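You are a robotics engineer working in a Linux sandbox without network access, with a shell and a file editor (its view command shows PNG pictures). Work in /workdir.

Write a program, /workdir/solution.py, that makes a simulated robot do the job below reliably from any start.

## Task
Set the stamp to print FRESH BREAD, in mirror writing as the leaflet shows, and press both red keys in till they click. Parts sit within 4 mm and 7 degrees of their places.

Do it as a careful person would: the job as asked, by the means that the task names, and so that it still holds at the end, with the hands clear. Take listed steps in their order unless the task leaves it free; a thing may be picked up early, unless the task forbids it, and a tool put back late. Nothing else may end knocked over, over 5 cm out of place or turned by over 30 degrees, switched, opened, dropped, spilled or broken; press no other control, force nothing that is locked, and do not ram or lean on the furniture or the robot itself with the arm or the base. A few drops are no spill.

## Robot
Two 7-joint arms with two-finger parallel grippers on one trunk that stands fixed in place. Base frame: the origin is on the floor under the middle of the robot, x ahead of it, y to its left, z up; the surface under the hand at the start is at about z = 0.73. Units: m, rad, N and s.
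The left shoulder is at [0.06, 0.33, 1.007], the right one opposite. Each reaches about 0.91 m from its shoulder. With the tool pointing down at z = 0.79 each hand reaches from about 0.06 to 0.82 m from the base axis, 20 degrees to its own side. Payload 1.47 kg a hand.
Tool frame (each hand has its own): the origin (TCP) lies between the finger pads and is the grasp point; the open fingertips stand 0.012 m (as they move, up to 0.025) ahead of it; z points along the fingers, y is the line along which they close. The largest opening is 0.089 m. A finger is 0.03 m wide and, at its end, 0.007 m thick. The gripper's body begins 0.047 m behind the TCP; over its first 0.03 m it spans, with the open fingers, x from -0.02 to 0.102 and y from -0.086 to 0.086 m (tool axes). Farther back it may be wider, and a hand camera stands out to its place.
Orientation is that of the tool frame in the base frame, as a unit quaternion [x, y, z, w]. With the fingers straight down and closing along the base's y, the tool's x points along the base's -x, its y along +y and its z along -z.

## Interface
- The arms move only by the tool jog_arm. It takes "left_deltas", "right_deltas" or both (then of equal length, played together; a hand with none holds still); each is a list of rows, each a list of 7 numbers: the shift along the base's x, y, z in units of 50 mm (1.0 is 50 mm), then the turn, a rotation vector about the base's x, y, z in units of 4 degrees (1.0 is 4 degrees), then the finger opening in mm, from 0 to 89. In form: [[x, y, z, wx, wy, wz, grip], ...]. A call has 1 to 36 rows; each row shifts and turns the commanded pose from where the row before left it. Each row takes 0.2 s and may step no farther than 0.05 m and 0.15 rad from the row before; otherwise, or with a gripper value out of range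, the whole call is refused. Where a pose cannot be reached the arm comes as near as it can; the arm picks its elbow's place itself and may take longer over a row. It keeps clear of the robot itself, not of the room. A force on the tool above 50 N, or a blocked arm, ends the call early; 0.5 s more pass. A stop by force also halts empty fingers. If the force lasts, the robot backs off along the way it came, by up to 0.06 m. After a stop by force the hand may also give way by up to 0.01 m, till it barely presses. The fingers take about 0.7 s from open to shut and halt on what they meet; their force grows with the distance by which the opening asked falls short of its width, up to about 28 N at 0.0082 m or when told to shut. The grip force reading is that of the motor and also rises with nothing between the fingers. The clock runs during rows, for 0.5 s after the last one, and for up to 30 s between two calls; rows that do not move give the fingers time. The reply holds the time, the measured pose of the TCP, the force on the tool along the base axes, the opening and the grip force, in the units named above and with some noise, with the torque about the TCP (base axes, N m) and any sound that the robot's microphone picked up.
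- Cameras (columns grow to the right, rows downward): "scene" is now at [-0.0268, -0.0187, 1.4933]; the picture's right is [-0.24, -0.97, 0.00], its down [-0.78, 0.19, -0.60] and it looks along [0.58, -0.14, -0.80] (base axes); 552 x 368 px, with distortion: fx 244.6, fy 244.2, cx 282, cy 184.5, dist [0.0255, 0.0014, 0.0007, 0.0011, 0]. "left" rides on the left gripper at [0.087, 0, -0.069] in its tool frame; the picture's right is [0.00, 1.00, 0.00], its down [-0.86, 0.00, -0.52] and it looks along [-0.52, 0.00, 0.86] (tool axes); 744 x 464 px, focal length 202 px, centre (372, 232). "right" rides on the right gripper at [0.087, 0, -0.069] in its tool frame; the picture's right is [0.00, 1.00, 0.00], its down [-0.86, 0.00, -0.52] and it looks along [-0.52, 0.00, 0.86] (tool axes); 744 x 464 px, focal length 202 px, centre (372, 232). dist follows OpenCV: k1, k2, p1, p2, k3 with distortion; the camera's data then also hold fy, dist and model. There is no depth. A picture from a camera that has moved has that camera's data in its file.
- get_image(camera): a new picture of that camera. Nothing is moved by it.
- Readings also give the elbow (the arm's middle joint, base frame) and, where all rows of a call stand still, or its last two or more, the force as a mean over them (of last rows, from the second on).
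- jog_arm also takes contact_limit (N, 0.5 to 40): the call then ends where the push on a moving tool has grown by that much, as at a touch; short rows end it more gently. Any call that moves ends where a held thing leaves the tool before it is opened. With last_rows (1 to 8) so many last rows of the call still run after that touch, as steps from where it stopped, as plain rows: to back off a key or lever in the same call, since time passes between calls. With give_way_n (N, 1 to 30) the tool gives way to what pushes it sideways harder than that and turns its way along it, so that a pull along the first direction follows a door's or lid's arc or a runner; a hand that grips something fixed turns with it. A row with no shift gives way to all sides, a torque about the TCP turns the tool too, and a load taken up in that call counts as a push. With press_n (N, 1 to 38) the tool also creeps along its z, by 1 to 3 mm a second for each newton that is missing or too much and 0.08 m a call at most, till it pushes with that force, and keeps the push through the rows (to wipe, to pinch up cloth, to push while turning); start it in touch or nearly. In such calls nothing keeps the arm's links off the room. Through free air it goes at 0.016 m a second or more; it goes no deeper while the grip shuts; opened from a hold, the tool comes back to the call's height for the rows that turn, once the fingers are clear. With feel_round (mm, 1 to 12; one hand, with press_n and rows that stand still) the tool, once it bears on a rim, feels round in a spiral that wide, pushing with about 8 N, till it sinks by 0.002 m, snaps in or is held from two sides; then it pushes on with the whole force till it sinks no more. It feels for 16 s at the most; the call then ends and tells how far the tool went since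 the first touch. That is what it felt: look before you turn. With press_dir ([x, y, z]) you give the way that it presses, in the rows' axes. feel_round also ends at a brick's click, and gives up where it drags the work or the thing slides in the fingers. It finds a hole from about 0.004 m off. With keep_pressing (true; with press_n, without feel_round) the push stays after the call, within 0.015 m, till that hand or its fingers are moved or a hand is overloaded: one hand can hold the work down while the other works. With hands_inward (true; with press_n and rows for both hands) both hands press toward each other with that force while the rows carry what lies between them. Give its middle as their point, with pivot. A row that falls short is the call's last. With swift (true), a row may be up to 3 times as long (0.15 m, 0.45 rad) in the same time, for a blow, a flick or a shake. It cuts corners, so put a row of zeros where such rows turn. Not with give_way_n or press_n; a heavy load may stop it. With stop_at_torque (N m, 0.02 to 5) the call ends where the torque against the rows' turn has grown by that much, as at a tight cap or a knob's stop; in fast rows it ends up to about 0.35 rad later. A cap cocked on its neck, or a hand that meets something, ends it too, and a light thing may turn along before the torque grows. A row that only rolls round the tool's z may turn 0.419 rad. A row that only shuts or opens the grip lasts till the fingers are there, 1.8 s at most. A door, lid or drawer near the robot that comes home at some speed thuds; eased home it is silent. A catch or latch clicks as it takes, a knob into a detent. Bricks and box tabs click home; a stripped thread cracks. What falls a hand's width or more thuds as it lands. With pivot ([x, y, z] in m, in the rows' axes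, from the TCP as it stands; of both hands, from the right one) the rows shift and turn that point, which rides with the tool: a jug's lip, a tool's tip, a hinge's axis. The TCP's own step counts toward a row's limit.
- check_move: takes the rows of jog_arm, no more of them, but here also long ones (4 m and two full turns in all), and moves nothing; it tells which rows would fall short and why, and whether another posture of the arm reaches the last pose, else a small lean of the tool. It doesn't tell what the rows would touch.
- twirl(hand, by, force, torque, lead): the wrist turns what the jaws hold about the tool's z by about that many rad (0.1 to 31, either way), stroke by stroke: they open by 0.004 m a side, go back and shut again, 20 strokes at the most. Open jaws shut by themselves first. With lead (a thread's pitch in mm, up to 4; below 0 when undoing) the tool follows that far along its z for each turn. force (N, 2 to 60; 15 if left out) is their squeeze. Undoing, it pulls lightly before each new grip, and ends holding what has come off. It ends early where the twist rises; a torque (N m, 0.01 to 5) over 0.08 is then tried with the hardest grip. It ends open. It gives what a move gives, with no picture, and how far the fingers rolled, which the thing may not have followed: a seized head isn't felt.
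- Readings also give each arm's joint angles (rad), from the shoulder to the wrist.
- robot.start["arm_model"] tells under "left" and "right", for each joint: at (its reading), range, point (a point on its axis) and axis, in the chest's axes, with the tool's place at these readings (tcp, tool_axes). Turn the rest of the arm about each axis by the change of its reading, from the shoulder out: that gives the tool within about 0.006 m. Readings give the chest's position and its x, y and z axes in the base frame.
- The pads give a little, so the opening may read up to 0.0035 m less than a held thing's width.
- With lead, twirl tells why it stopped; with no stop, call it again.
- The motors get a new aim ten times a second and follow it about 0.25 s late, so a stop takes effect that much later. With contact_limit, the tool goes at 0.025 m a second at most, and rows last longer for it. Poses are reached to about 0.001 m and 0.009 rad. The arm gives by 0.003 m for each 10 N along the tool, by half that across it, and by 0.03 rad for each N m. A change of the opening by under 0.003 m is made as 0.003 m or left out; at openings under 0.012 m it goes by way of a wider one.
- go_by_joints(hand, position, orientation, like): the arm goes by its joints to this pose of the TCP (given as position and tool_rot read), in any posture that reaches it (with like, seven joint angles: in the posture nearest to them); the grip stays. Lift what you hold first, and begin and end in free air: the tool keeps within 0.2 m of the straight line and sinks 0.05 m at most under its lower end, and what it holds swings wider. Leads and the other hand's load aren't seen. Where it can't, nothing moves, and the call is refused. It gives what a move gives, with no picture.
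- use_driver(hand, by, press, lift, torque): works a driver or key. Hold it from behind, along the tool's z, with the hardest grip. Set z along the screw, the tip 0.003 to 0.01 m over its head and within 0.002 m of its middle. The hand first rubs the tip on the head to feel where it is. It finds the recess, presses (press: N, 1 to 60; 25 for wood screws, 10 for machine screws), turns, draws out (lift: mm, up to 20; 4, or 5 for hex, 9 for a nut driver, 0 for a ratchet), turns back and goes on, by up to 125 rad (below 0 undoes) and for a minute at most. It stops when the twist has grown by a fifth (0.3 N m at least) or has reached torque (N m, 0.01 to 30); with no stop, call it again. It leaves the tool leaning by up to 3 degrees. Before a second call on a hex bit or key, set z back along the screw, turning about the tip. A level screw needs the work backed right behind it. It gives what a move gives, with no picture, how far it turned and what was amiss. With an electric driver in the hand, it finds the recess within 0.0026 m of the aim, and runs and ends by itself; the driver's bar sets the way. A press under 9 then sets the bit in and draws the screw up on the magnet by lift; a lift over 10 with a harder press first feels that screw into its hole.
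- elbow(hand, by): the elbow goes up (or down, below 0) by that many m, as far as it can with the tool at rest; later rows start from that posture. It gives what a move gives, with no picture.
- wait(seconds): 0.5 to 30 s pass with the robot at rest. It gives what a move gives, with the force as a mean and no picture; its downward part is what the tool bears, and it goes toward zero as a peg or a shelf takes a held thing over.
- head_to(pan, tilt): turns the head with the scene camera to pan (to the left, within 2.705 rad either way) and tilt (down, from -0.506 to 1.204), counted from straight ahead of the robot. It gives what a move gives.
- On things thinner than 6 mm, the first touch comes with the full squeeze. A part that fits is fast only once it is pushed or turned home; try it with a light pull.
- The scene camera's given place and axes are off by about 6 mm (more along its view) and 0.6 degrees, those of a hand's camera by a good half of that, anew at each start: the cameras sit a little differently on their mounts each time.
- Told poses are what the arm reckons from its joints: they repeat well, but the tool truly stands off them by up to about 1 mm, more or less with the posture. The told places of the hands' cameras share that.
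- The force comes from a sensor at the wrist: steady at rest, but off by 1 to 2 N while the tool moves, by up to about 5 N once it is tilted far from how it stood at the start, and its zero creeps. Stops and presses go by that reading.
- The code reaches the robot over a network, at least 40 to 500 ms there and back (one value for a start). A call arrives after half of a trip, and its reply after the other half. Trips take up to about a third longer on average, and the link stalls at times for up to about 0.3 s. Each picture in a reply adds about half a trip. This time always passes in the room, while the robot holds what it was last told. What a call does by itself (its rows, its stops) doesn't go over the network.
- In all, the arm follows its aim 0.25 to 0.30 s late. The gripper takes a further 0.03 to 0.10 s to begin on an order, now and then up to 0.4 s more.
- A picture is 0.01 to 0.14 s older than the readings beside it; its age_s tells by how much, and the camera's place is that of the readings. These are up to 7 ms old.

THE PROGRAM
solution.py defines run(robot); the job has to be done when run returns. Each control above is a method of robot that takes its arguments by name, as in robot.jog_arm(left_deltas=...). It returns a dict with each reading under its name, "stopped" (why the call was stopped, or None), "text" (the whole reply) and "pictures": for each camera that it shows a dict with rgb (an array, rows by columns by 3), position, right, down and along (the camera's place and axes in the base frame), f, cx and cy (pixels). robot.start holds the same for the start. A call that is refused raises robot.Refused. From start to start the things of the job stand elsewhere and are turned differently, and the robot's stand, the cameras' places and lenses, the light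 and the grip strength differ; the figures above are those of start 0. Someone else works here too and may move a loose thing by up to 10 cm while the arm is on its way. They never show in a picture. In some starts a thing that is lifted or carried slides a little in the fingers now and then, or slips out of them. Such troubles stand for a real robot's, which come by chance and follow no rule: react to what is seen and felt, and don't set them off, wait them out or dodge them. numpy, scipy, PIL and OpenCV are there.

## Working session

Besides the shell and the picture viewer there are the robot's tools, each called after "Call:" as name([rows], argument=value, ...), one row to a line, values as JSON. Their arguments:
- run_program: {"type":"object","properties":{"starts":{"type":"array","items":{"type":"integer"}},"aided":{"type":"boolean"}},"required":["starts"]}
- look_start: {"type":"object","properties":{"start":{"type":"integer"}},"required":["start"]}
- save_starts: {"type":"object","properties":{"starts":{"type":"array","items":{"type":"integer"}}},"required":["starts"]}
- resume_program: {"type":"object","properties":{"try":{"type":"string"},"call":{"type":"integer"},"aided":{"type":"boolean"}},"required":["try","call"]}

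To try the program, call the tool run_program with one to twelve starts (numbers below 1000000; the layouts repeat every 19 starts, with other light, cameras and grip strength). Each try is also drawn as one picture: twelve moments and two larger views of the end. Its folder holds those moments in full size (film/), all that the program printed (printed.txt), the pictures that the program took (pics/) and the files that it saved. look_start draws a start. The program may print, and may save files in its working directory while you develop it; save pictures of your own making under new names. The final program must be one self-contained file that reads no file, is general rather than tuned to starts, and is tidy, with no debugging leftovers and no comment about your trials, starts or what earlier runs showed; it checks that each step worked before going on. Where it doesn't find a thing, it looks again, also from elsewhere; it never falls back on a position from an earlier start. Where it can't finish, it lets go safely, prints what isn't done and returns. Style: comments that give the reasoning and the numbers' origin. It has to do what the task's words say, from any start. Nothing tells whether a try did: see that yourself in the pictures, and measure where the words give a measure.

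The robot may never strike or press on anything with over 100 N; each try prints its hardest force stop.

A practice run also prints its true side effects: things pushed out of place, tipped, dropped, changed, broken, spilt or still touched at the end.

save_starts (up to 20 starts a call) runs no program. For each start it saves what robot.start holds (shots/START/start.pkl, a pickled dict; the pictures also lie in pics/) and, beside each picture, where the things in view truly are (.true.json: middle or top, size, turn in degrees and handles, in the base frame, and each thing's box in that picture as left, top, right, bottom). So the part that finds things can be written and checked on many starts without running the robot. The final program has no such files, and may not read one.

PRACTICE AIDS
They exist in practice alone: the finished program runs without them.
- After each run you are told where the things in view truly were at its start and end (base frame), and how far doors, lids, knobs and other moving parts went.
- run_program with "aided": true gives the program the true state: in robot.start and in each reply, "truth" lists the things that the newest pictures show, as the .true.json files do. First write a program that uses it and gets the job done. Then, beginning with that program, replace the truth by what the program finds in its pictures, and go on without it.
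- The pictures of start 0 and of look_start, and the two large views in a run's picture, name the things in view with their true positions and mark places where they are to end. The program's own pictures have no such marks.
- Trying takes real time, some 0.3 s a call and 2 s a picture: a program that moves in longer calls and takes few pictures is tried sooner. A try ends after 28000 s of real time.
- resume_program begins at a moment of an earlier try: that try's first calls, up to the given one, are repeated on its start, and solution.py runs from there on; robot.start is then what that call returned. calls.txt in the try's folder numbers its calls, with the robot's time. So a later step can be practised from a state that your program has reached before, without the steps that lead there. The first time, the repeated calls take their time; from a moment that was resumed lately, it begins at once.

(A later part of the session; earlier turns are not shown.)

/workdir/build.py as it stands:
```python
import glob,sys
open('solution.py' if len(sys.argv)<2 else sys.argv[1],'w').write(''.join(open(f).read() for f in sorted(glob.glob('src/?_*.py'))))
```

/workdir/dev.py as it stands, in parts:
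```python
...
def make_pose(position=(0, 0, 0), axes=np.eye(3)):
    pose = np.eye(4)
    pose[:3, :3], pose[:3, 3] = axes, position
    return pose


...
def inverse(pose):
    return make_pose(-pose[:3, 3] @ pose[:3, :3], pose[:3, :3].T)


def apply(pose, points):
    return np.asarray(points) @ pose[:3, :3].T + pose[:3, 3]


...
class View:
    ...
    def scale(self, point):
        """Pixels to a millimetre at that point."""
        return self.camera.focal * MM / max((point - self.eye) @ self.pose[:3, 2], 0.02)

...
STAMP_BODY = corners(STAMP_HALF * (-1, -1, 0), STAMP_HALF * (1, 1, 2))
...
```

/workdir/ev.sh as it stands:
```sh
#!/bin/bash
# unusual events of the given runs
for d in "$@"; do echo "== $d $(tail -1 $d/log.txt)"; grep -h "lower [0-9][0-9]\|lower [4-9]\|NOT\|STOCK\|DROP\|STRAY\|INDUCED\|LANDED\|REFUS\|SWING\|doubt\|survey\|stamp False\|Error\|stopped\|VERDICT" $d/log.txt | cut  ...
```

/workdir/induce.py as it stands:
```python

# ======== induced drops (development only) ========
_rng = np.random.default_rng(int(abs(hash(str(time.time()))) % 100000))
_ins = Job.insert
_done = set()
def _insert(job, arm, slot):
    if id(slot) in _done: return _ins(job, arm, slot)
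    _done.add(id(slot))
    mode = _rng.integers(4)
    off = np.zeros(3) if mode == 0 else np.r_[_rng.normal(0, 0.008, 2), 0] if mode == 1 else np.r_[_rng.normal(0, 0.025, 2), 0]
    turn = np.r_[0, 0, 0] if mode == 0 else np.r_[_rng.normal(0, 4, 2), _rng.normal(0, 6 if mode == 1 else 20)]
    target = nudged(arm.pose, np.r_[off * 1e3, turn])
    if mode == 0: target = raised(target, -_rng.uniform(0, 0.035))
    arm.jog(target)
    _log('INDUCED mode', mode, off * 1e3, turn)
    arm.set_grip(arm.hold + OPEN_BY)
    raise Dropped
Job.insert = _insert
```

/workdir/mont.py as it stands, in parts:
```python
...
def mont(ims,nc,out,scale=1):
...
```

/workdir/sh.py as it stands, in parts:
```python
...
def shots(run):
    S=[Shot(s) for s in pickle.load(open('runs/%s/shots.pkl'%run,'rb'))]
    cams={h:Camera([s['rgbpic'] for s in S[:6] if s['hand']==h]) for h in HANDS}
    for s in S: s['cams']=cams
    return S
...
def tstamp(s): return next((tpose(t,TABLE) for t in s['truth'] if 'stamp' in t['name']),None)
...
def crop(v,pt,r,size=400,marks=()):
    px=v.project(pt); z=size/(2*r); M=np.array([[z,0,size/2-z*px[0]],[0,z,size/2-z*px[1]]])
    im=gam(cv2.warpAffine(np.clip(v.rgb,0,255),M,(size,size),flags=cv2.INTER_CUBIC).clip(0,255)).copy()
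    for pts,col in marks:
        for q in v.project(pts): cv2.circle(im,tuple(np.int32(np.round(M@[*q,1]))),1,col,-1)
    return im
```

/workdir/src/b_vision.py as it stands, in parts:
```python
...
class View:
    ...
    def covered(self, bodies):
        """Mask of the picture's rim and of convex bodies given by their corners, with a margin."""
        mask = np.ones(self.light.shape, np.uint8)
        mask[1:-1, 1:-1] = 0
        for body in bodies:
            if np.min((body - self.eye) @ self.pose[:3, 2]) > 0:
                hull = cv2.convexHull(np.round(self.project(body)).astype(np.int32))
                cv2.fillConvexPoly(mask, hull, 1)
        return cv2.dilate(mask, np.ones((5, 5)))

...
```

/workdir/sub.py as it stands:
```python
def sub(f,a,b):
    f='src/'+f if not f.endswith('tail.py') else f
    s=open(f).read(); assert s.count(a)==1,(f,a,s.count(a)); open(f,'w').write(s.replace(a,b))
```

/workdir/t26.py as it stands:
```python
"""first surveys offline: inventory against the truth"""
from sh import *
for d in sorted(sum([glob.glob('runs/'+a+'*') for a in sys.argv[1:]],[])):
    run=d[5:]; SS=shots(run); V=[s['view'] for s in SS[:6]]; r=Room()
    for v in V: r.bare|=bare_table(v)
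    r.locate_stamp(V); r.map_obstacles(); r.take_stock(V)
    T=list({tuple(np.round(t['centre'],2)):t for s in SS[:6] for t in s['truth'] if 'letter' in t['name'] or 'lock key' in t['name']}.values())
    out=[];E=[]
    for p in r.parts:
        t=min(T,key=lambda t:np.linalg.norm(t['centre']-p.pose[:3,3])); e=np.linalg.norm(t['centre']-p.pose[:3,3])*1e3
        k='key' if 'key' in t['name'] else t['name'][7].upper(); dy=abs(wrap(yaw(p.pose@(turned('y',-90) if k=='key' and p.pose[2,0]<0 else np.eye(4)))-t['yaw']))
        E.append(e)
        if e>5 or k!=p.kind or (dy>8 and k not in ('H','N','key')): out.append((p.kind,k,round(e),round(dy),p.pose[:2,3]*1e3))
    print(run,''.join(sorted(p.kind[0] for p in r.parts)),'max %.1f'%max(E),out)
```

Call:
run_program(starts=[38,40,41,42,43,44], aided=true)

```text
start 38: the program ran to its end; ended at 669 s after 372 calls; force stops 0; side effects: none; picture: runs/020_start38/film.png
truly, at the start (base frame, m): word stamp middle [0.609, -0.062, 0.749], turned -87.0 degrees; letter h block middle [0.692, -0.378, 0.744], turned 71.0 degrees; letter s block middle [0.668, -0.225, 0.744], turned 133.0 degrees; letter e block middle [0.63, -0.398, 0.744], turned 166.0 degrees; letter r block middle [0.506, -0.048, 0.744], turned -49.0 degrees; letter f block middle [0.735, 0.129, 0.744], turned -127.0 degrees; letter d block middle [0.587, -0.235, 0.744], turned -158.0 degrees; letter a block middle [0.589, -0.471, 0.744], turned -41.0 degrees; letter e block middle [0.718, -0.004, 0.744], turned -158.0 degrees; letter r block middle [0.4, 0.009, 0.744], turned 153.0 degrees; letter b block middle [0.73, -0.055, 0.744], turned 71.0 degrees; red lock key middle [0.407, -0.333, 0.738], turned 175.0 degrees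; red lock key middle [0.544, 0.076, 0.738], turned -150.0 degrees; letter p block middle [0.555, 0.184, 0.744], turned -84.0 degrees; letter n block middle [0.555, -0.302, 0.744], turned -1.0 degrees
truly, at the end (base frame, m): word stamp middle [0.61, -0.061, 0.749], turned -87.0 degrees; letter h block middle [0.633, -0.003, 0.77], turned -87.0 degrees; letter s block middle [0.635, -0.027, 0.77], turned -87.0 degrees; letter e block middle [0.584, -0.053, 0.77], turned -87.0 degrees; letter r block middle [0.637, -0.075, 0.77], turned -87.0 degrees; letter f block middle [0.638, -0.099, 0.77], turned -87.0 degrees; letter d block middle [0.581, -0.005, 0.77], turned -87.0 degrees; letter a block middle [0.583, -0.029, 0.77], turned -87.0 degrees; letter e block middle [0.635, -0.051, 0.77], turned -87.0 degrees; letter r block middle [0.585, -0.077, 0.77], turned -87.0 degrees; letter b block middle [0.586, -0.101, 0.77], turned -87.0 degrees; red lock key middle [0.587, -0.123, 0.768], turned -87.0 degrees; red lock key middle [0.639, -0.12, 0.768], turned -87.0 degrees; letter n block middle [0.555, -0.302, 0.744], turned -1.0 degrees; letter p block middle [0.555, 0.184, 0.744], turned -84.0 degrees; brass bearing middle [0.545, -0.595, 0.742], turned -85.0 degrees

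start 40: the program ran to its end; ended at 602 s after 391 calls; force stops 0; side effects: none; picture: runs/020_start40/film.png
truly, at the start (base frame, m): word stamp middle [0.692, -0.117, 0.749], turned -160.0 degrees; letter h block middle [0.556, -0.039, 0.744], turned -111.0 degrees; letter s block middle [0.571, 0.078, 0.744], turned -143.0 degrees; letter e block middle [0.761, -0.287, 0.744], turned 104.0 degrees; letter r block middle [0.767, 0.113, 0.744], turned -119.0 degrees; letter f block middle [0.736, 0.013, 0.744], turned 54.0 degrees; letter d block middle [0.486, 0.088, 0.744], turned 148.0 degrees; letter a block middle [0.574, -0.351, 0.744], turned -179.0 degrees; letter e block middle [0.607, 0.22, 0.744], turned 90.0 degrees; letter r block middle [0.646, 0.078, 0.744], turned -171.0 degrees; letter b block middle [0.476, -0.037, 0.744], turned -28.0 degrees; red lock key middle [0.557, -0.124, 0.738], turned -5.0 degrees; red lock key middle [0.708, 0.184, 0.738], turned 129.0 degrees; letter n block middle [0.555, -0.252, 0.744], turned -1.0 degrees; letter p block middle [0.555, 0.234, 0.744], turned -84.0 degrees
truly, at the end (base frame, m): word stamp middle [0.695, -0.116, 0.749], turned -159.0 degrees; letter h block middle [0.757, -0.12, 0.77], turned -159.0 degrees; letter s block middle [0.734, -0.129, 0.77], turned -159.0 degrees; letter e block middle [0.712, -0.137, 0.77], turned -159.0 degrees; letter r block middle [0.671, -0.097, 0.77], turned -159.0 degrees; letter f block middle [0.667, -0.155, 0.77], turned -159.0 degrees; letter d block middle [0.738, -0.071, 0.77], turned -159.0 degrees; letter a block middle [0.716, -0.081, 0.77], turned -159.0 degrees; letter e block middle [0.694, -0.089, 0.77],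 turned -159.0 degrees; letter r block middle [0.689, -0.146, 0.77], turned -159.0 degrees; letter b block middle [0.649, -0.106, 0.77], turned -159.0 degrees; red lock key middle [0.647, -0.162, 0.768], turned -159.0 degrees; red lock key middle [0.629, -0.113, 0.768], turned -159.0 degrees; letter n block middle [0.555, -0.252, 0.744], turned -1.0 degrees; letter p block middle [0.555, 0.234, 0.744], turned -84.0 degrees; brass bearing middle [0.545, -0.545, 0.742], turned -85.0 degrees

start 41: the program ran to its end; ended at 608 s after 393 calls; force stops 0; side effects: none; picture: runs/020_start41/film.png
truly, at the start (base frame, m): word stamp middle [0.596, 0.064, 0.749], turned -86.0 degrees; letter h block middle [0.466, 0.136, 0.744], turned 30.0 degrees; letter s block middle [0.616, 0.193, 0.744], turned -166.0 degrees; letter e block middle [0.588, -0.057, 0.744], turned -128.0 degrees; letter r block middle [0.489, -0.079, 0.744], turned -22.0 degrees; letter f block middle [0.494, 0.423, 0.744], turned -130.0 degrees; letter d block middle [0.731, -0.191, 0.744], turned -53.0 degrees; letter a block middle [0.456, -0.156, 0.744], turned -23.0 degrees; letter e block middle [0.645, 0.309, 0.744], turned -92.0 degrees; letter r block middle [0.71, 0.143, 0.744], turned 119.0 degrees; letter b block middle [0.697, 0.269, 0.744], turned -92.0 degrees; red lock key middle [0.443, -0.007, 0.738], turned -169.0 degrees; red lock key middle [0.723, -0.009, 0.738], turned -129.0 degrees; letter n block middle [0.555, -0.152, 0.744], turned -1.0 degrees; letter p block middle [0.555, 0.334, 0.744], turned -84.0 degrees; brass bearing middle [0.545, -0.445, 0.742], turned -85.0 degrees
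truly, at the end (base frame, m): word stamp middle [0.595, 0.066, 0.749], turned -85.0 degrees; letter h block middle [0.617, 0.124, 0.77], turned -85.0 degrees; letter s block middle [0.618, 0.1, 0.77], turned -85.0 degrees; letter e block middle [0.62, 0.076, 0.77], turned -85.0 degrees; letter r block middle [0.571, 0.048, 0.77], turned -85.0 degrees; letter f block middle [0.624, 0.028, 0.77], turned -85.0 degrees; letter d block middle [0.565, 0.12, 0.77], turned -85.0 degrees; letter a block middle [0.567, 0.096, 0.77], turned -85.0 degrees; letter e block middle [0.568, 0.072, 0.77], turned -85.0 degrees; letter r block middle [0.622, 0.052, 0.77], turned -85.0 degrees; letter b block middle [0.572, 0.024, 0.77], turned -85.0 degrees; red lock key middle [0.574, 0.003, 0.768], turned -86.0 degrees; red lock key middle [0.626, 0.007, 0.768], turned -85.0 degrees; letter p block middle [0.555, 0.334, 0.744], turned -84.0 degrees; brass bearing middle [0.545, -0.445, 0.742], turned -85.0 degrees; brass bearing middle [0.545, -0.51, 0.742], turned -95.0 degrees

start 42: the program ran to its end; ended at 603 s after 394 calls; force stops 0; side effects: none; picture: runs/020_start42/film.png
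truly, at the start (base frame, m): word stamp middle [0.623, 0.025, 0.749], turned -24.0 degrees; letter h block middle [0.756, 0.199, 0.744], turned 172.0 degrees; letter s block middle [0.734, 0.368, 0.744], turned -3.0 degrees; letter e block middle [0.798, -0.137, 0.744], turned 178.0 degrees; letter r block middle [0.702, 0.27, 0.744], turned -62.0 degrees; letter f block middle [0.664, 0.381, 0.744], turned 97.0 degrees; letter d block middle [0.656, -0.11, 0.744], turned -44.0 degrees; letter a block middle [0.732, -0.134, 0.744], turned 42.0 degrees; letter e block middle [0.555, 0.193, 0.744], turned -121.0 degrees; letter r block middle [0.436, 0.217, 0.744], turned 95.0 degrees; letter b block middle [0.594, -0.262, 0.744], turned 155.0 degrees; red lock key middle [0.817, -0.25, 0.738], turned 59.0 degrees; red lock key middle [0.677, 0.215, 0.738], turned -141.0 degrees; letter n block middle [0.605, -0.152, 0.744], turned -1.0 degrees; brass bearing middle [0.595, -0.445, 0.742], turned -85.0 degrees
truly, at the end (base frame, m): word stamp middle [0.622, 0.025, 0.749], turned -23.0 degrees; letter h block middle [0.58, 0.072, 0.77], turned -23.0 degrees; letter s block middle [0.602, 0.062, 0.77], turned -23.0 degrees; letter e block middle [0.603, 0.005, 0.77], turned -23.0 degrees; letter r block middle [0.646, 0.043, 0.77], turned -23.0 degrees; letter f block middle [0.668, 0.034, 0.77], turned -23.0 degrees; letter d block middle [0.559, 0.024, 0.77], turned -23.0 degrees; letter a block middle [0.581, 0.014, 0.77], turned -23.0 degrees; letter e block middle [0.624, 0.052, 0.77], turned -23.0 degrees; letter r block middle [0.625, -0.005, 0.77], turned -23.0 degrees; letter b block middle [0.647, -0.014, 0.77], turned -23.0 degrees; red lock key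 middle [0.667, -0.023, 0.768], turned -23.0 degrees; red lock key middle [0.688, 0.025, 0.768], turned -23.0 degrees; letter p block middle [0.605, 0.334, 0.744], turned -84.0 degrees; brass bearing middle [0.595, -0.445, 0.742], turned -85.0 degrees; brass bearing middle [0.595, -0.51, 0.742], turned -95.0 degrees

start 43: the program ran to its end; ended at 704 s after 367 calls; force stops 0; side effects: none; picture: runs/020_start43/film.png
truly, at the start (base frame, m): word stamp middle [0.573, -0.001, 0.749], turned -38.0 degrees; letter h block middle [0.758, 0.007, 0.744], turned -115.0 degrees; letter s block middle [0.646, 0.352, 0.744], turned -141.0 degrees; letter e block middle [0.689, -0.191, 0.744], turned 121.0 degrees; letter r block middle [0.813, -0.001, 0.744], turned 25.0 degrees; letter f block middle [0.641, 0.173, 0.744], turned 87.0 degrees; letter d block middle [0.533, 0.139, 0.744], turned -134.0 degrees; letter a block middle [0.518, -0.139, 0.744], turned -15.0 degrees; letter e block middle [0.726, 0.163, 0.744], turned -153.0 degrees; letter r block middle [0.743, 0.24, 0.744], turned 53.0 degrees; letter b block middle [0.729, -0.343, 0.744], turned 154.0 degrees; red lock key middle [0.76, -0.181, 0.738], turned -72.0 degrees; red lock key middle [0.742, -0.128, 0.738], turned 62.0 degrees; letter n block middle [0.605, -0.202, 0.744], turned -1.0 degrees; letter p block middle [0.605, 0.284, 0.744], turned -84.0 degrees
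truly, at the end (base frame, m): word stamp middle [0.572, 0.001, 0.749], turned -38.0 degrees; letter h block middle [0.543, 0.056, 0.77], turned -38.0 degrees; letter s block middle [0.562, 0.042, 0.77], turned -38.0 degrees; letter e block middle [0.549, -0.014, 0.77], turned -38.0 degrees; letter r block middle [0.568, -0.029, 0.77], turned -38.0 degrees; letter f block middle [0.619, -0.003, 0.77], turned -38.0 degrees; letter d block middle [0.511, 0.015, 0.77], turned -38.0 degrees; letter a block middle [0.53, 0.001, 0.77], turned -38.0 degrees; letter e block middle [0.581, 0.027, 0.77], turned -38.0 degrees; letter r block middle [0.6, 0.012, 0.77], turned -38.0 degrees; letter b block middle [0.586, -0.044, 0.77], turned -38.0 degrees; red lock key middle [0.604, -0.057, 0.768], turned -38.0 degrees; red lock key middle [0.635, -0.016, 0.768], turned -39.0 degrees; letter p block middle [0.605, 0.284, 0.744], turned -84.0 degrees; letter n block middle [0.605, -0.202, 0.744], turned -1.0 degrees; brass bearing middle [0.595, -0.495, 0.742], turned -85.0 degrees

start 44: the program ran to its end; ended at 582 s after 352 calls; force stops 0; side effects: none; picture: runs/020_start44/film.png
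truly, at the start (base frame, m): word stamp middle [0.591, -0.085, 0.749], turned -17.0 degrees; letter h block middle [0.544, -0.296, 0.744], turned -106.0 degrees; letter s block middle [0.537, 0.268, 0.744], turned 77.0 degrees; letter e block middle [0.618, -0.195, 0.744], turned -109.0 degrees; letter r block middle [0.393, 0.07, 0.744], turned -147.0 degrees; letter f block middle [0.754, -0.073, 0.744], turned 14.0 degrees; letter d block middle [0.733, -0.342, 0.744], turned 74.0 degrees; letter a block middle [0.833, -0.188, 0.744], turned 4.0 degrees; letter e block middle [0.637, 0.102, 0.744], turned -153.0 degrees; letter r block middle [0.68, 0.22, 0.744], turned -53.0 degrees; letter b block middle [0.773, -0.006, 0.744], turned -160.0 degrees; red lock key middle [0.683, -0.196, 0.738], turned -173.0 degrees; red lock key middle [0.491, 0.062, 0.738], turned -141.0 degrees; letter p block middle [0.605, 0.184, 0.744], turned -84.0 degrees; letter n block middle [0.605, -0.302, 0.744], turned -1.0 degrees
truly, at the end (base frame, m): word stamp middle [0.591, -0.085, 0.749], turned -17.0 degrees; letter h block middle [0.544, -0.043, 0.77], turned -17.0 degrees; letter s block middle [0.567, -0.05, 0.77], turned -17.0 degrees; letter e block middle [0.59, -0.057, 0.77], turned -17.0 degrees; letter r block middle [0.613, -0.064, 0.77], turned -17.0 degrees; letter f block middle [0.636, -0.072, 0.77], turned -17.0 degrees; letter d block middle [0.529, -0.093, 0.77], turned -17.0 degrees; letter a block middle [0.552, -0.1, 0.77], turned -17.0 degrees; letter e block middle [0.575, -0.108, 0.77], turned -17.0 degrees; letter r block middle [0.598, -0.114, 0.77], turned -17.0 degrees; letter b block middle [0.621, -0.121, 0.77], turned -18.0 degrees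; red lock key middle [0.656, -0.078, 0.768], turned -16.0 degrees; red lock key middle [0.641, -0.127, 0.768], turned -17.0 degrees; letter n block middle [0.605, -0.302, 0.744], turned -1.0 degrees; letter p block middle [0.605, 0.184, 0.744], turned -84.0 degrees
```

```bash
cd /workdir; W=200 ./ev.sh runs/020_*
```

```text
== runs/020_start38 [371 669] end cpu 10 real 253
[31 55] survey ABDEEFHNPRRSkk? (609 -61 730|-87 l-0) [np.True_, np.True_]
[154 283] doubt False 1
[163 302] REFUSED go_by_joints it found no way there; nothing moved
[163 302]   SWING FAILED [-0.2  0.3  0.2  2.2  1.3  1.1 -2.5] [0.2 0.7 0.1 1.4 0.3 1.4 0.7]
[190 357]   lower 4.5 [-0.1 -0.1] F [-2.6 -0.8  5.8]
[369 663] VERDICT good clicks 2
== runs/020_start40 [391 602] end cpu 11 real 239
[32 48] survey ABDEEFHNPRRSkk (692 -117 730|-160 l-0) [np.True_, np.True_]
[262 402]   NOT PICKED 34.0
[265 405]   STOCK gone ['R(768 113 743|-119 l-0)'] new ['R(776 185 743|-118 l-0)']
[389 597] VERDICT good clicks 2
== runs/020_start41 [393 608] end cpu 11 real 240
[31 46] survey ABDEEFHNPRRSkk (596 63 730|-86 l-0) [np.True_, np.True_]
[176 279]   NOT PICKED 38.9
[179 282]   STOCK gone ['key(500 221 742|121 l-0)'] new ['key(482 168 742|123 l-0)']
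[185 290] doubt False 3
[335 515]   STOCK gone [] new ['key(554 6 738|78 l-90)']
[359 555] doubt True 0
[391 603] VERDICT good clicks 2
== runs/020_start42 [394 603] end cpu 11 real 246
[32 47] survey ABDEEFHNPRRSkk? (623 24 730|-24 l-0) [np.True_, np.True_]
[139 212] doubt False 2
[193 300]   lower 4.1 [ 0.8 -0.1] F [-0.4  0.6  5.3]
[300 458]   NOT PICKED 40.0
[303 460]   STOCK gone ['B(593 -262 743|155 l-0)'] new ['B(551 -232 743|164 l-0)']
[370 564]   lower 4.4 [ 1.1 -0. ] F [-1.2 -2.   5.3]
[392 598] VERDICT good clicks 2
== runs/020_start43 [367 704] end cpu 10 real 258
[32 57] survey ABDEEFHNPRRSkk? (573 -1 730|-38 l-0) [np.True_, np.True_]
[138 264] doubt False 0
[198 378]   NOT PICKED 40.0
[201 382]   STOCK gone ['D(533 139 743|-134 l-0)'] new ['D(599 131 743|-146 l-0)']
[365 698] VERDICT good clicks 2
== runs/020_start44 [352 582] end cpu 10 real 226
[31 48] survey ABDEEFHNPRRSkk (590 -85 730|-17 l-0) [np.True_, np.True_]
[350 577] VERDICT good clicks 2
```

```bash
cd /workdir; grep -n "^\[33[0-9]\|^\[35[0-9]" runs/020_start41/log.txt | cut -c1-160; python3 - <<'E'
from sh import *
SS=shots('020_start41'); ims=[]
pt=np.array([.554,.006,.738])
for s in SS:
    if 335<=s['n']<=341:
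        v=s['view']; ims.append(crop(v,pt,110*v.scale(pt),400,[(pt[None],(0,255,0)),(apply(tstamp(s),STAMP_BODY),(255,255,0))]))
mont(ims,3,'v/a.png')
E
```

```text
126:[335 515]   STOCK gone [] new ['key(554 6 738|78 l-90)']
127:[335 515] pick key left (479 -78 738|0 l-90) (495 -78 762|-1 l30)
128:[337 521]   lower -0.2 [-0.3  1.1] F [-1.8 -0.8  1.7]
129:[339 524]   picked 29.3
132:[359 555] doubt True 0
```

View /workdir/v/a.png

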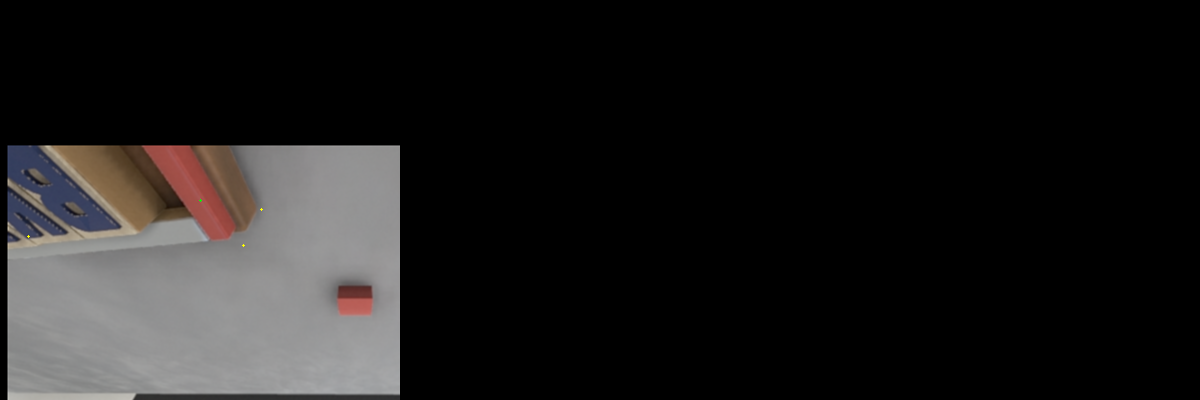

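```bash
cd /workdir; python3 - <<'E'
from sub import sub
sub('b_vision.py','if np.min((body - self.eye) @ self.pose[:3, 2]) > 0:','if np.max((body - self.eye) @ self.pose[:3, 2]) > 0:')
E
python3 t26.py 020; ./mk.sh && cat induce.py >> solution.py
```

```text
020_start38 ABDEEFHNPRRSkk max 2.4 []
020_start40 ABDEEFHNPRRSkk max 1.5 []
020_start41 ABDEEFHNPRRSkk max 1.8 []
020_start42 ABDEEFHNPRRSkk max 2.7 []
020_start43 ABDEEFHNPRRSkk max 2.5 []
020_start44 ABDEEFHNPRRSkk max 1.8 []
```

Call:
run_program(starts=[45,46,47,48], aided=true)

```text
start 45: the program ran to its end; ended at 2677 s after 1629 calls; force stops 0; side effects: none; picture: runs/021_start45/film.png
truly, at the start (base frame, m): word stamp middle [0.612, -0.029, 0.749], turned -95.0 degrees; letter h block middle [0.741, -0.146, 0.744], turned -132.0 degrees; letter s block middle [0.631, 0.163, 0.744], turned 78.0 degrees; letter e block middle [0.72, -0.269, 0.744], turned 83.0 degrees; letter r block middle [0.512, -0.123, 0.744], turned 43.0 degrees; letter f block middle [0.484, 0.098, 0.744], turned -176.0 degrees; letter d block middle [0.488, -0.033, 0.744], turned 144.0 degrees; letter a block middle [0.775, -0.064, 0.744], turned 33.0 degrees; letter e block middle [0.72, -0.021, 0.744], turned 92.0 degrees; letter r block middle [0.522, 0.157, 0.744], turned 61.0 degrees; letter b block middle [0.604, -0.157, 0.744], turned -158.0 degrees; red lock key middle [0.758, 0.181, 0.738], turned 124.0 degrees; red lock key middle [0.714, 0.076, 0.738], turned 39.0 degrees; letter p block middle [0.555, 0.284, 0.744], turned -84.0 degrees; letter n block middle [0.555, -0.202, 0.744], turned -1.0 degrees; brass bearing middle [0.545, -0.495, 0.742], turned -85.0 degrees
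truly, at the end (base frame, m): word stamp middle [0.61, -0.029, 0.749], turned -92.0 degrees; letter h block middle [0.638, 0.027, 0.77], turned -92.0 degrees; letter s block middle [0.638, 0.003, 0.77], turned -92.0 degrees; letter e block middle [0.637, -0.021, 0.77], turned -92.0 degrees; letter r block middle [0.636, -0.045, 0.77], turned -92.0 degrees; letter f block middle [0.635, -0.069, 0.77], turned -93.0 degrees; letter d block middle [0.586, 0.029, 0.77], turned -92.0 degrees; letter a block middle [0.586, 0.005, 0.77], turned -92.0 degrees; letter e block middle [0.585, -0.019, 0.77], turned -92.0 degrees; letter r block middle [0.584, -0.043, 0.77], turned -92.0 degrees; letter b block middle [0.583, -0.067, 0.77], turned -91.0 degrees; red lock key middle [0.634, -0.09, 0.768], turned -92.0 degrees; red lock key middle [0.582, -0.088, 0.768], turned -91.0 degrees; letter p block middle [0.555, 0.284, 0.744], turned -84.0 degrees; letter n block middle [0.555, -0.202, 0.744], turned -1.0 degrees; brass bearing middle [0.545, -0.495, 0.742], turned -85.0 degrees

start 46: the program ran to its end; ended at 2124 s after 1223 calls; force stops 0; side effects: none; picture: runs/021_start46/film.png
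truly, at the start (base frame, m): word stamp middle [0.494, 0.071, 0.749], turned 123.0 degrees; letter h block middle [0.661, -0.18, 0.744], turned 144.0 degrees; letter s block middle [0.79, 0.006, 0.744], turned 156.0 degrees; letter e block middle [0.616, -0.111, 0.744], turned -11.0 degrees; letter r block middle [0.75, 0.271, 0.744], turned 140.0 degrees; letter f block middle [0.636, -0.026, 0.744], turned 27.0 degrees; letter d block middle [0.696, -0.304, 0.744], turned -143.0 degrees; letter a block middle [0.805, -0.167, 0.744], turned -141.0 degrees; letter e block middle [0.547, -0.25, 0.744], turned -84.0 degrees; letter r block middle [0.731, 0.075, 0.744], turned 148.0 degrees; letter b block middle [0.753, -0.084, 0.744], turned 141.0 degrees; red lock key middle [0.551, -0.09, 0.738], turned 123.0 degrees; red lock key middle [0.71, 0.151, 0.738], turned 129.0 degrees; letter p block middle [0.605, 0.234, 0.744], turned -84.0 degrees; letter n block middle [0.605, -0.252, 0.744], turned -1.0 degrees
truly, at the end (base frame, m): word stamp middle [0.492, 0.07, 0.749], turned 125.0 degrees; letter h block middle [0.504, 0.009, 0.77], turned 125.0 degrees; letter s block middle [0.49, 0.028, 0.77], turned 125.0 degrees; letter e block middle [0.476, 0.048, 0.77], turned 125.0 degrees; letter r block middle [0.505, 0.097, 0.77], turned 125.0 degrees; letter f block middle [0.449, 0.087, 0.77], turned 125.0 degrees; letter d block middle [0.546, 0.038, 0.77], turned 125.0 degrees; letter a block middle [0.533, 0.058, 0.77], turned 125.0 degrees; letter e block middle [0.519, 0.078, 0.77], turned 125.0 degrees; letter r block middle [0.462, 0.067, 0.77], turned 125.0 degrees; letter b block middle [0.491, 0.117, 0.77], turned 125.0 degrees; red lock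 key middle [0.436, 0.104, 0.768], turned 125.0 degrees; red lock key middle [0.479, 0.134, 0.768], turned 126.0 degrees; letter n block middle [0.605, -0.252, 0.744], turned -1.0 degrees; letter p block middle [0.605, 0.234, 0.744], turned -84.0 degrees; brass bearing middle [0.595, -0.545, 0.742], turned -85.0 degrees

start 47: the program ran to its end; ended at 2755 s after 1473 calls; force stops 0; side effects: none; picture: runs/021_start47/film.png
truly, at the start (base frame, m): word stamp middle [0.61, 0.062, 0.749], turned 91.0 degrees; letter h block middle [0.41, -0.137, 0.744], turned 0.0 degrees; letter s block middle [0.584, 0.253, 0.744], turned 6.0 degrees; letter e block middle [0.433, 0.032, 0.744], turned 128.0 degrees; letter r block middle [0.488, -0.06, 0.744], turned -69.0 degrees; letter f block middle [0.629, 0.37, 0.744], turned -127.0 degrees; letter d block middle [0.709, -0.163, 0.744], turned 82.0 degrees; letter a block middle [0.648, -0.126, 0.744], turned -167.0 degrees; letter e block middle [0.529, 0.216, 0.744], turned -47.0 degrees; letter r block middle [0.684, 0.193, 0.744], turned 108.0 degrees; letter b block middle [0.46, -0.217, 0.744], turned 17.0 degrees; red lock key middle [0.648, -0.206, 0.738], turned -19.0 degrees; red lock key middle [0.751, 0.058, 0.738], turned -6.0 degrees; letter p block middle [0.555, 0.334, 0.744], turned -84.0 degrees; letter n block middle [0.555, -0.152, 0.744], turned -1.0 degrees
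truly, at the end (base frame, m): word stamp middle [0.608, 0.06, 0.749], turned 90.0 degrees; letter h block middle [0.583, 0.003, 0.77], turned 90.0 degrees; letter s block middle [0.583, 0.027, 0.77], turned 90.0 degrees; letter e block middle [0.583, 0.051, 0.77], turned 90.0 degrees; letter r block middle [0.634, 0.075, 0.77], turned 90.0 degrees; letter f block middle [0.582, 0.099, 0.77], turned 90.0 degrees; letter d block middle [0.634, 0.003, 0.77], turned 90.0 degrees; letter a block middle [0.635, 0.027, 0.77], turned 90.0 degrees; letter e block middle [0.635, 0.051, 0.77], turned 90.0 degrees; letter r block middle [0.582, 0.075, 0.77], turned 90.0 degrees; letter b block middle [0.634, 0.099, 0.77], turned 90.0 degrees; red lock key middle [0.634, 0.121, 0.768], turned 90.0 degrees; red lock key middle [0.582, 0.12, 0.768], turned 90.0 degrees; letter p block middle [0.555, 0.334, 0.744], turned -84.0 degrees; brass bearing middle [0.545, -0.445, 0.742], turned -85.0 degrees; brass bearing middle [0.545, -0.51, 0.742], turned -95.0 degrees

start 48: the program ran to its end; ended at 2014 s after 1246 calls; force stops 0; side effects: none; picture: runs/021_start48/film.png
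truly, at the start (base frame, m): word stamp middle [0.592, 0.106, 0.749], turned -90.0 degrees; letter h block middle [0.442, 0.03, 0.744], turned 92.0 degrees; letter s block middle [0.681, 0.273, 0.744], turned 149.0 degrees; letter e block middle [0.489, -0.034, 0.744], turned -37.0 degrees; letter r block middle [0.704, 0.113, 0.744], turned 41.0 degrees; letter f block middle [0.681, 0.329, 0.744], turned -61.0 degrees; letter d block middle [0.454, 0.144, 0.744], turned -137.0 degrees; letter a block middle [0.656, -0.042, 0.744], turned 152.0 degrees; letter e block middle [0.597, 0.289, 0.744], turned 27.0 degrees; letter r block middle [0.628, 0.387, 0.744], turned 168.0 degrees; letter b block middle [0.588, 0.233, 0.744], turned -22.0 degrees; red lock key middle [0.719, 0.053, 0.738], turned 152.0 degrees; red lock key middle [0.649, -0.112, 0.738], turned 1.0 degrees; letter p block middle [0.555, 0.384, 0.744], turned -84.0 degrees; letter n block middle [0.555, -0.102, 0.744], turned -1.0 degrees
truly, at the end (base frame, m): word stamp middle [0.589, 0.109, 0.749], turned -90.0 degrees; letter h block middle [0.615, 0.165, 0.77], turned -90.0 degrees; letter s block middle [0.615, 0.141, 0.77], turned -90.0 degrees; letter e block middle [0.615, 0.117, 0.77], turned -90.0 degrees; letter r block middle [0.615, 0.093, 0.77], turned -90.0 degrees; letter f block middle [0.615, 0.069, 0.77], turned -90.0 degrees; letter d block middle [0.563, 0.166, 0.77], turned -90.0 degrees; letter a block middle [0.563, 0.142, 0.77], turned -90.0 degrees; letter e block middle [0.563, 0.118, 0.77], turned -90.0 degrees; letter r block middle [0.563, 0.093, 0.77], turned -91.0 degrees; letter b block middle [0.563, 0.069, 0.77], turned -91.0 degrees; red lock key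 middle [0.563, 0.048, 0.768], turned 89.0 degrees; red lock key middle [0.615, 0.048, 0.768], turned -91.0 degrees; brass bearing middle [0.545, -0.395, 0.742], turned -85.0 degrees; letter p block middle [0.555, 0.384, 0.744], turned -84.0 degrees; brass bearing middle [0.545, -0.46, 0.742], turned -95.0 degrees
```

```bash
cd /workdir; for d in runs/021_*; do echo $d $(grep -c INDUCED $d/log.txt) $(grep -c "NOT PICKED" $d/log.txt) $(grep -c "survey" $d/log.txt); grep "VERDICT\|Error\|  DROPPED\|stopped in" $d/log.txt | cut -c1-180; done
```

```text
runs/021_start45 12 1 2
[168 282] VERDICT ['H 356.3 5 0', 'S 164.0 173 0', 'E 85.3 173 0', 'R 148.2 138 0', 'F 227.7 81 0', 'key 188.7 46 90', 'D 123.4 121 0', 'A 200.4 128 0', 'E 135.6 173 0', 'R 111.5 1
[331 568] VERDICT ['S 335.3 5 0', 'E 84.3 173 0', 'R 149.5 138 0', 'F 227.6 81 0', 'key 187.3 46 90', 'D 124.8 121 0', 'A 199.8 128 0', 'E 134.6 173 0', 'R 112.9 138 0', 'B 97.2 63
[450 767] VERDICT ['E 261.2 178 0', 'R 149.5 138 0', 'F 227.6 81 0', 'key 187.3 46 90', 'D 124.8 121 0', 'A 199.8 128 0', 'E 285.5 178 0', 'R 112.9 138 0', 'B 97.2 63 0', 'key 211.
[599 1026] VERDICT ['R 184.9 5 0', 'F 227.6 81 0', 'key 208.7 14 90', 'D 124.8 121 0', 'A 199.8 128 0', 'E 51.4 0 0', 'R 146.8 5 0', 'B 97.2 63 0', 'key 230.9 14 90'] clicks 0
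[715 1220] VERDICT ['F 172.4 155 0', 'key 208.7 14 90', 'D 124.8 121 0', 'A 199.8 128 0', 'E 51.3 0 0', 'R 52.5 0 0', 'B 97.2 63 0', 'key 230.9 14 90'] clicks 0
[807 1376] VERDICT ['key 108.1 75 90', 'D 124.8 121 0', 'A 199.8 128 0', 'E 51.3 0 0', 'R 52.4 0 0', 'B 97.2 63 0', 'key 67.9 75 90'] clicks 0
[901 1525] VERDICT ['D 63.3 2 0', 'A 199.8 128 0', 'E 52.3 0 0', 'R 52.4 0 0', 'B 97.2 63 0', 'key 52.4 0 0'] clicks 1
[1054 1774] VERDICT ['A 118.6 24 0', 'E 52.3 0 0', 'R 52.4 0 0', 'B 97.2 63 0', 'key 52.3 0 0'] clicks 1
[1204 2015] VERDICT ['E 52.3 0 0', 'R 52.4 0 0', 'B 97.2 63 0', 'key 52.4 0 0'] clicks 1
[1395 2330] VERDICT ['R 52.4 0 0', 'B 97.2 63 0', 'key 52.4 0 0'] clicks 1
[1468 2442] VERDICT ['B 129.3 1 0', 'key 52.1 0 0'] clicks 1
[1582 2617] VERDICT ['key 52.1 0 0'] clicks 1
[1620 2672] VERDICT good clicks 2
runs/021_start46 12 1 1
[180 312] VERDICT ['S 191.3 94 0', 'E 214.3 135 0', 'R 269.6 24 0', 'F 221.2 97 0', 'key 228.9 1 90', 'D 374.5 93 0', 'A 354.3 95 0', 'E 214.3 135 0', 'R 227.9 24 0', 'B 331.2 17 0
[297 523] VERDICT ['E 215.4 154 0', 'R 269.6 24 0', 'F 220.7 97 0', 'key 228.1 1 90', 'D 373.6 93 0', 'A 353.7 95 0', 'E 186.3 154 0', 'R 227.8 24 0', 'B 330.6 17 0', 'key 231.8 5 
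[371 653] VERDICT ['R 196.6 34 0', 'F 220.7 97 0', 'key 228.1 1 90', 'D 373.6 93 0', 'A 353.7 95 0', 'E 51.8 0 0', 'R 164.6 34 0', 'B 330.6 17 0', 'key 231.8 5 90'] clicks 0
[475 836] VERDICT ['F 180.4 86 0', 'key 228.1 1 90', 'D 373.6 93 0', 'A 353.7 95 0', 'E 52.4 0 0', 'R 51.4 0 0', 'B 330.6 17 0', 'key 231.8 5 90'] clicks 0
[533 931] VERDICT ['key 151.5 58 90', 'D 373.6 93 0', 'A 353.7 95 0', 'E 52.4 0 0', 'R 52.0 0 0', 'B 330.6 17 0', 'key 175.2 58 90'] clicks 0
[635 1108] VERDICT ['D 166.5 35 0', 'A 355.4 94 0', 'E 51.7 0 0', 'R 51.7 0 0', 'B 332.6 16 0', 'key 51.8 0 0'] clicks 1
[746 1303] VERDICT ['A 269.9 125 0', 'E 50.9 0 0', 'R 52.3 0 0', 'B 332.6 16 0', 'key 52.4 0 0'] clicks 1
[888 1558] VERDICT ['E 52.5 0 0', 'R 51.7 0 0', 'B 331.2 16 0', 'key 51.8 0 0'] clicks 1
[998 1746] VERDICT ['F 1.9 0 7', 'R 51.7 0 0', 'B 331.2 16 0', 'key 51.8 0 0'] clicks 1
[1073 1877] VERDICT ['B 145.8 55 0', 'key 51.8 0 0'] clicks 1
[1184 2060] VERDICT ['key 52.4 0 0'] clicks 1
[1222 2119] VERDICT good clicks 2
runs/021_start47 12 3 1
[92 176] VERDICT ['H 186.4 0 0', 'S 226.1 84 0', 'E 153.5 38 0', 'R 156.1 18 0', 'F 274.2 143 0', 'key 182.1 84 90', 'D 184.5 8 0', 'A 156.9 103 0', 'E 196.5 137 0', 'R 128.8 18 0'
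[231 441] VERDICT ['S 168.8 60 0', 'E 153.5 38 0', 'R 156.1 18 0', 'F 274.2 143 0', 'key 182.1 84 90', 'D 184.5 8 0', 'A 156.9 103 0', 'E 196.5 137 0', 'R 128.8 18 0', 'B 363.8 73 
[259 492]   DROPPED E (541 199 830|-73 l-0) in stamp frame [137.9  67.7  99.9]
[348 660] VERDICT ['E 153.5 38 0', 'R 156.1 18 0', 'F 274.2 143 0', 'key 182.1 84 90', 'D 184.5 8 0', 'A 156.9 103 0', 'E 204.6 38 0', 'R 128.8 18 0', 'B 363.8 73 0', 'key 135.6 84
[490 930] VERDICT ['R 124.7 150 0', 'F 274.2 143 0', 'key 182.1 84 90', 'D 184.5 8 0', 'A 156.9 103 0', 'E 52.0 0 0', 'R 175.9 150 0', 'B 363.8 73 0', 'key 135.6 84 90'] clicks 0
[562 1068] VERDICT ['F 127.6 0 0', 'key 182.1 84 90', 'D 184.5 8 0', 'A 156.9 103 0', 'E 52.0 0 0', 'R 52.0 0 0', 'B 363.8 73 0', 'key 135.6 84 90'] clicks 0
[591 1119]   DROPPED key (634 -154 861|-135 l-76) in stamp frame [-213.9  -25.9  130.7]
[721 1368] VERDICT ['key 127.7 0 0', 'D 184.9 8 0', 'A 154.1 101 0', 'E 52.0 0 0', 'R 52.0 0 0', 'B 363.3 73 0', 'key 178.9 0 0'] clicks 0
[853 1618] VERDICT ['D 181.3 179 0', 'A 154.5 101 0', 'E 52.2 0 0', 'R 51.7 0 0', 'B 363.4 74 0', 'key 51.9 1 0'] clicks 1
[1002 1901] VERDICT ['A 175.9 179 0', 'E 52.2 1 0', 'R 51.7 0 0', 'B 362.5 74 0', 'key 51.9 1 0'] clicks 1
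[1164 2199] VERDICT ['E 52.0 0 0', 'R 53.0 0 0', 'B 362.9 73 0', 'key 53.0 0 0'] clicks 1
[1238 2333] VERDICT ['F 1.7 0 7', 'R 53.0 0 0', 'B 362.9 73 0', 'key 53.0 0 0'] clicks 1
[1316 2473] VERDICT ['B 185.4 0 0', 'key 52.0 0 0'] clicks 1
[1350 2534]    jog_arm stopped in row 4 (right hand): the held thing left the tool; the commanded pose is now the measured one []
[1350 2534]   DROPPED key (500 -240 763|79 l-90) in stamp frame [-298.7  109.7   33.2]
[1394 2613] VERDICT ['key 52.0 0 0'] clicks 1
[1470 2749] VERDICT good clicks 2
runs/021_start48 12 0 1
[85 142] VERDICT ['H 146.2 90 0', 'S 150.5 121 0', 'E 177.6 117 0', 'R 92.5 131 0', 'F 271.5 29 0', 'key 105.6 62 90', 'D 116.4 47 0', 'A 203.5 118 0', 'E 169.2 53 0', 'R 142.2 131
[226 377] VERDICT ['S 170.4 90 0', 'E 177.6 117 0', 'R 92.5 131 0', 'F 271.5 29 0', 'key 105.6 62 90', 'D 116.4 47 0', 'A 203.5 118 0', 'E 169.2 53 0', 'R 142.2 131 0', 'B 170.3 68
[334 548] VERDICT ['E 177.6 117 0', 'R 92.5 131 0', 'F 271.5 29 0', 'key 105.6 62 90', 'D 116.4 47 0', 'A 203.5 118 0', 'E 160.9 180 0', 'R 142.2 131 0', 'B 170.3 68 0', 'key 156.1
[445 729] VERDICT ['R 208.8 90 0', 'F 271.5 29 0', 'key 105.6 62 90', 'D 116.4 47 0', 'A 203.5 118 0', 'E 52.0 0 0', 'R 184.2 90 0', 'B 170.3 68 0', 'key 156.1 62 90'] clicks 0
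[517 841] VERDICT ['F 181.5 179 0', 'key 107.6 63 90', 'D 116.5 46 0', 'A 204.1 117 0', 'E 51.9 0 0', 'R 52.3 0 0', 'B 170.0 69 0', 'key 158.1 63 90'] clicks 0
[579 938] VERDICT ['key 107.6 63 90', 'D 116.5 46 0', 'A 204.1 117 0', 'E 51.9 0 0', 'R 52.3 0 0', 'B 170.0 69 0', 'key 158.1 63 90'] clicks 0
[694 1124] VERDICT ['D 133.8 1 0', 'A 206.1 118 0', 'E 52.0 0 0', 'R 52.0 0 0', 'B 168.6 68 0', 'key 52.0 0 0'] clicks 1
[842 1373] VERDICT ['A 154.1 0 0', 'E 51.0 0 0', 'R 52.0 0 0', 'B 167.6 68 0', 'key 52.0 0 0'] clicks 1
[953 1560] VERDICT ['E 52.0 0 0', 'R 52.0 0 0', 'B 167.7 68 0', 'key 52.0 1 0'] clicks 1
[1059 1731] VERDICT ['R 52.0 0 0', 'B 167.7 68 0', 'key 52.0 1 0'] clicks 1
[1167 1893] VERDICT ['key 52.0 1 0'] clicks 1
[1244 2010] VERDICT good clicks 2
```

```bash
cd /workdir; python3 - <<'E'
from sh import *
for run in ('021_start46','021_start47','020_start42','020_start38'):
    SS=shots(run); last=None; out=[]
    for s in SS:
        t=next((t for t in s['truth'] if 'letter f' in t['name'] and abs(t['centre'][2]-.77)<.004),None)
        if t and (t.get('tilt'),t['centre'][2])!=last: last=(t.get('tilt'),t['centre'][2]); out.append((s['n'],*last))
    print(run,out)
E
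sed -n '/^\[9[6-9][0-9] /p' runs/021_start46/log.txt | cut -c1-150
```

```text
021_start46 [(494, 0, 0.77), (951, 7, 0.771), (1016, 0, 0.77)]
021_start47 [(581, 0, 0.77), (1228, 7, 0.771), (1257, 0, 0.77)]
020_start42 [(130, 0, 0.77)]
020_start38 [(147, 0, 0.77)]
[973 1701]   stamp True [-0.   0.6 -0. ]
[973 1701]   STRAY 5 1005 [('R', '(501 259 742|0 l90)', 'up', array([-1.,  0.,  0.]), '', array([ 150.3, -114.9,   12. ]), 'true-est [ 0.  -0.3  0.8] 
[979 1714] pick R left (501 259 742|0 l90) (482 259 758|-2 l-60)
[981 1720]   lower 0.2 [-0.2 -0.4] F [ 0.1 -0.1  0.8]
[982 1721]   closed 30.0 [0.4 0.  0.8] (482 259 759|-2 l-60)
[983 1722]   picked 30.0
[989 1730]   grasp UNSEEN true-est [-0.6 -0.1  0.5] yaw -0 tilt 1 (515 252 855|-30 l30)
[991 1737]    jog_arm touch []
[991 1737]   lower 0.2 [ 0.2 -0.4] F [0.1 0.1 1.4]
[995 1741]   STOCK gone [] new ['R(498 260 743|150 l-0)']
[998 1746]   stamp True [-0.1 -0.8  0.1]
[998 1746] VERDICT ['F 1.9 0 7', 'R 51.7 0 0', 'B 331.2 16 0', 'key 51.8 0 0'] clicks 1
```

```bash
cd /workdir; sed -n '/^\[9[3-5][0-9] /p' runs/021_start46/log.txt | cut -c1-190;  sed -n '/^\[10[01][0-9] /p' runs/021_start46/log.txt | cut -c1-130; sed -n '/^\[12[0-2][0-9] /p' runs/021_start47/log.txt | cut -c1-190
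```

```text
[939 1637]   stamp True [-0.6 -0.3  0.3]
[939 1637]   STRAY 5 995 [('R', '(487 123 769|0 l90)', 'up', array([-1.,  0.,  0.]), '', array([ 47.4, -25. ,  39.5]), 'true-est [1.5 1.1 1.4] yaw 145 tilt 90')]
[943 1649] pick R left (487 123 769|0 l90) (487 123 796|127 l0)
[945 1654]    jog_arm touch []
[945 1654]   lower 1.2 [-0.1 -0.1] F [ 0.4 -0.2  1.1]
[946 1656]   closed 27.5 [0.5 0.4 2.6] (486 123 797|127 l-0)
[947 1657]   picked 27.5
[951 1665]   grasp UNSEEN true-est [ 2.   1.6 -0.2] yaw -146 tilt 90 (500 260 855|-90 l-0)
[953 1671]    jog_arm touch []
[953 1671]   lower 2.6 [-0.4  0.5] F [0.8 0.1 1.3]
[1001 1751] pick R left (500 260 743|150 l-0) (494 263 769|-30 l0)
[1003 1757]   lower -0.3 [-0.4 -0.4] F [ 0.2 -0.2  0.6]
[1005 1760]   picked 30.0
[1008 1762]   grasp UNSEEN true-est [-1.   0.5  0.1] yaw -1 tilt 0 (502 103 855|-55 l-0)
[1008 1762]   stamp True [0.8 0.7 0. ]
[1010 1767]   lower 0.3 [-0.4  0.2] F [ 0.4 -0.2  0.5]
[1012 1769]   inserted
[1016 1773]   stamp True [-0.2  0.1  0. ]
[1016 1773]   sits R 0.0025 true-est [ 1.4 -0.1  0.5] yaw 0 tilt 0
[1201 2264]   stamp True [ 0.1 -0.1 -0. ]
[1201 2264]   NOT SITTING R 0.0025 true-est [15.1 -1.   5.5] yaw 7 tilt 31
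[1218 2291]   stamp True [-0.6 -0.1 -0.4]
[1218 2291]   STRAY 5 930 [('R', '(634 89 773|84 l-0)', 'up', array([0., 0., 1.]), '', array([ 30. , -26.2,  42.6]), 'true-est [ 1.7 -0.2  2.4] yaw -0 tilt 31')]
[1221 2302] pick R left (634 89 773|84 l-0) (634 89 795|84 l0)
[1223 2307]   lower 1.6 [0.  0.4] F [-1.7  1.   3. ]
[1224 2308]   closed 35.5 [-1.1  0.4  4.5] (635 89 798|84 l0)
[1225 2310]   picked 32.9
[1228 2313]   grasp UNSEEN true-est [ 1.2  0.8 -1.8] yaw -0 tilt 20 (500 220 855|90 l-0)
```

```bash
cd /workdir; ls v | head -40; python3 - <<'E'
from sh import *
best=[]
for run in ('021_start45','021_start47'):
  SS=shots(run)
  for s in SS:
    t=next((t for t in s['truth'] if 'leaflet' in t['name'] and abs(t['centre'][1])<.3),None)
    if not t: continue
    told=make_pose(s['pic']['position'],np.array([s['pic'][k] for k in ('right','down','along')]).T)
    l=apply(inverse(told),np.array(t['centre']))
    if l[2]>0: best.append((np.hypot(l[0],l[1]+.05)/l[2]+l[2],s,np.array(t['centre'])))
best.sort(key=lambda b:b[0]); _,s,c=best[0]; v=s['view']
mont([crop(v,c,190*v.scale(c),900)],1,'v/a.png')
E
```

```text
a.png
b.png
c.png
```

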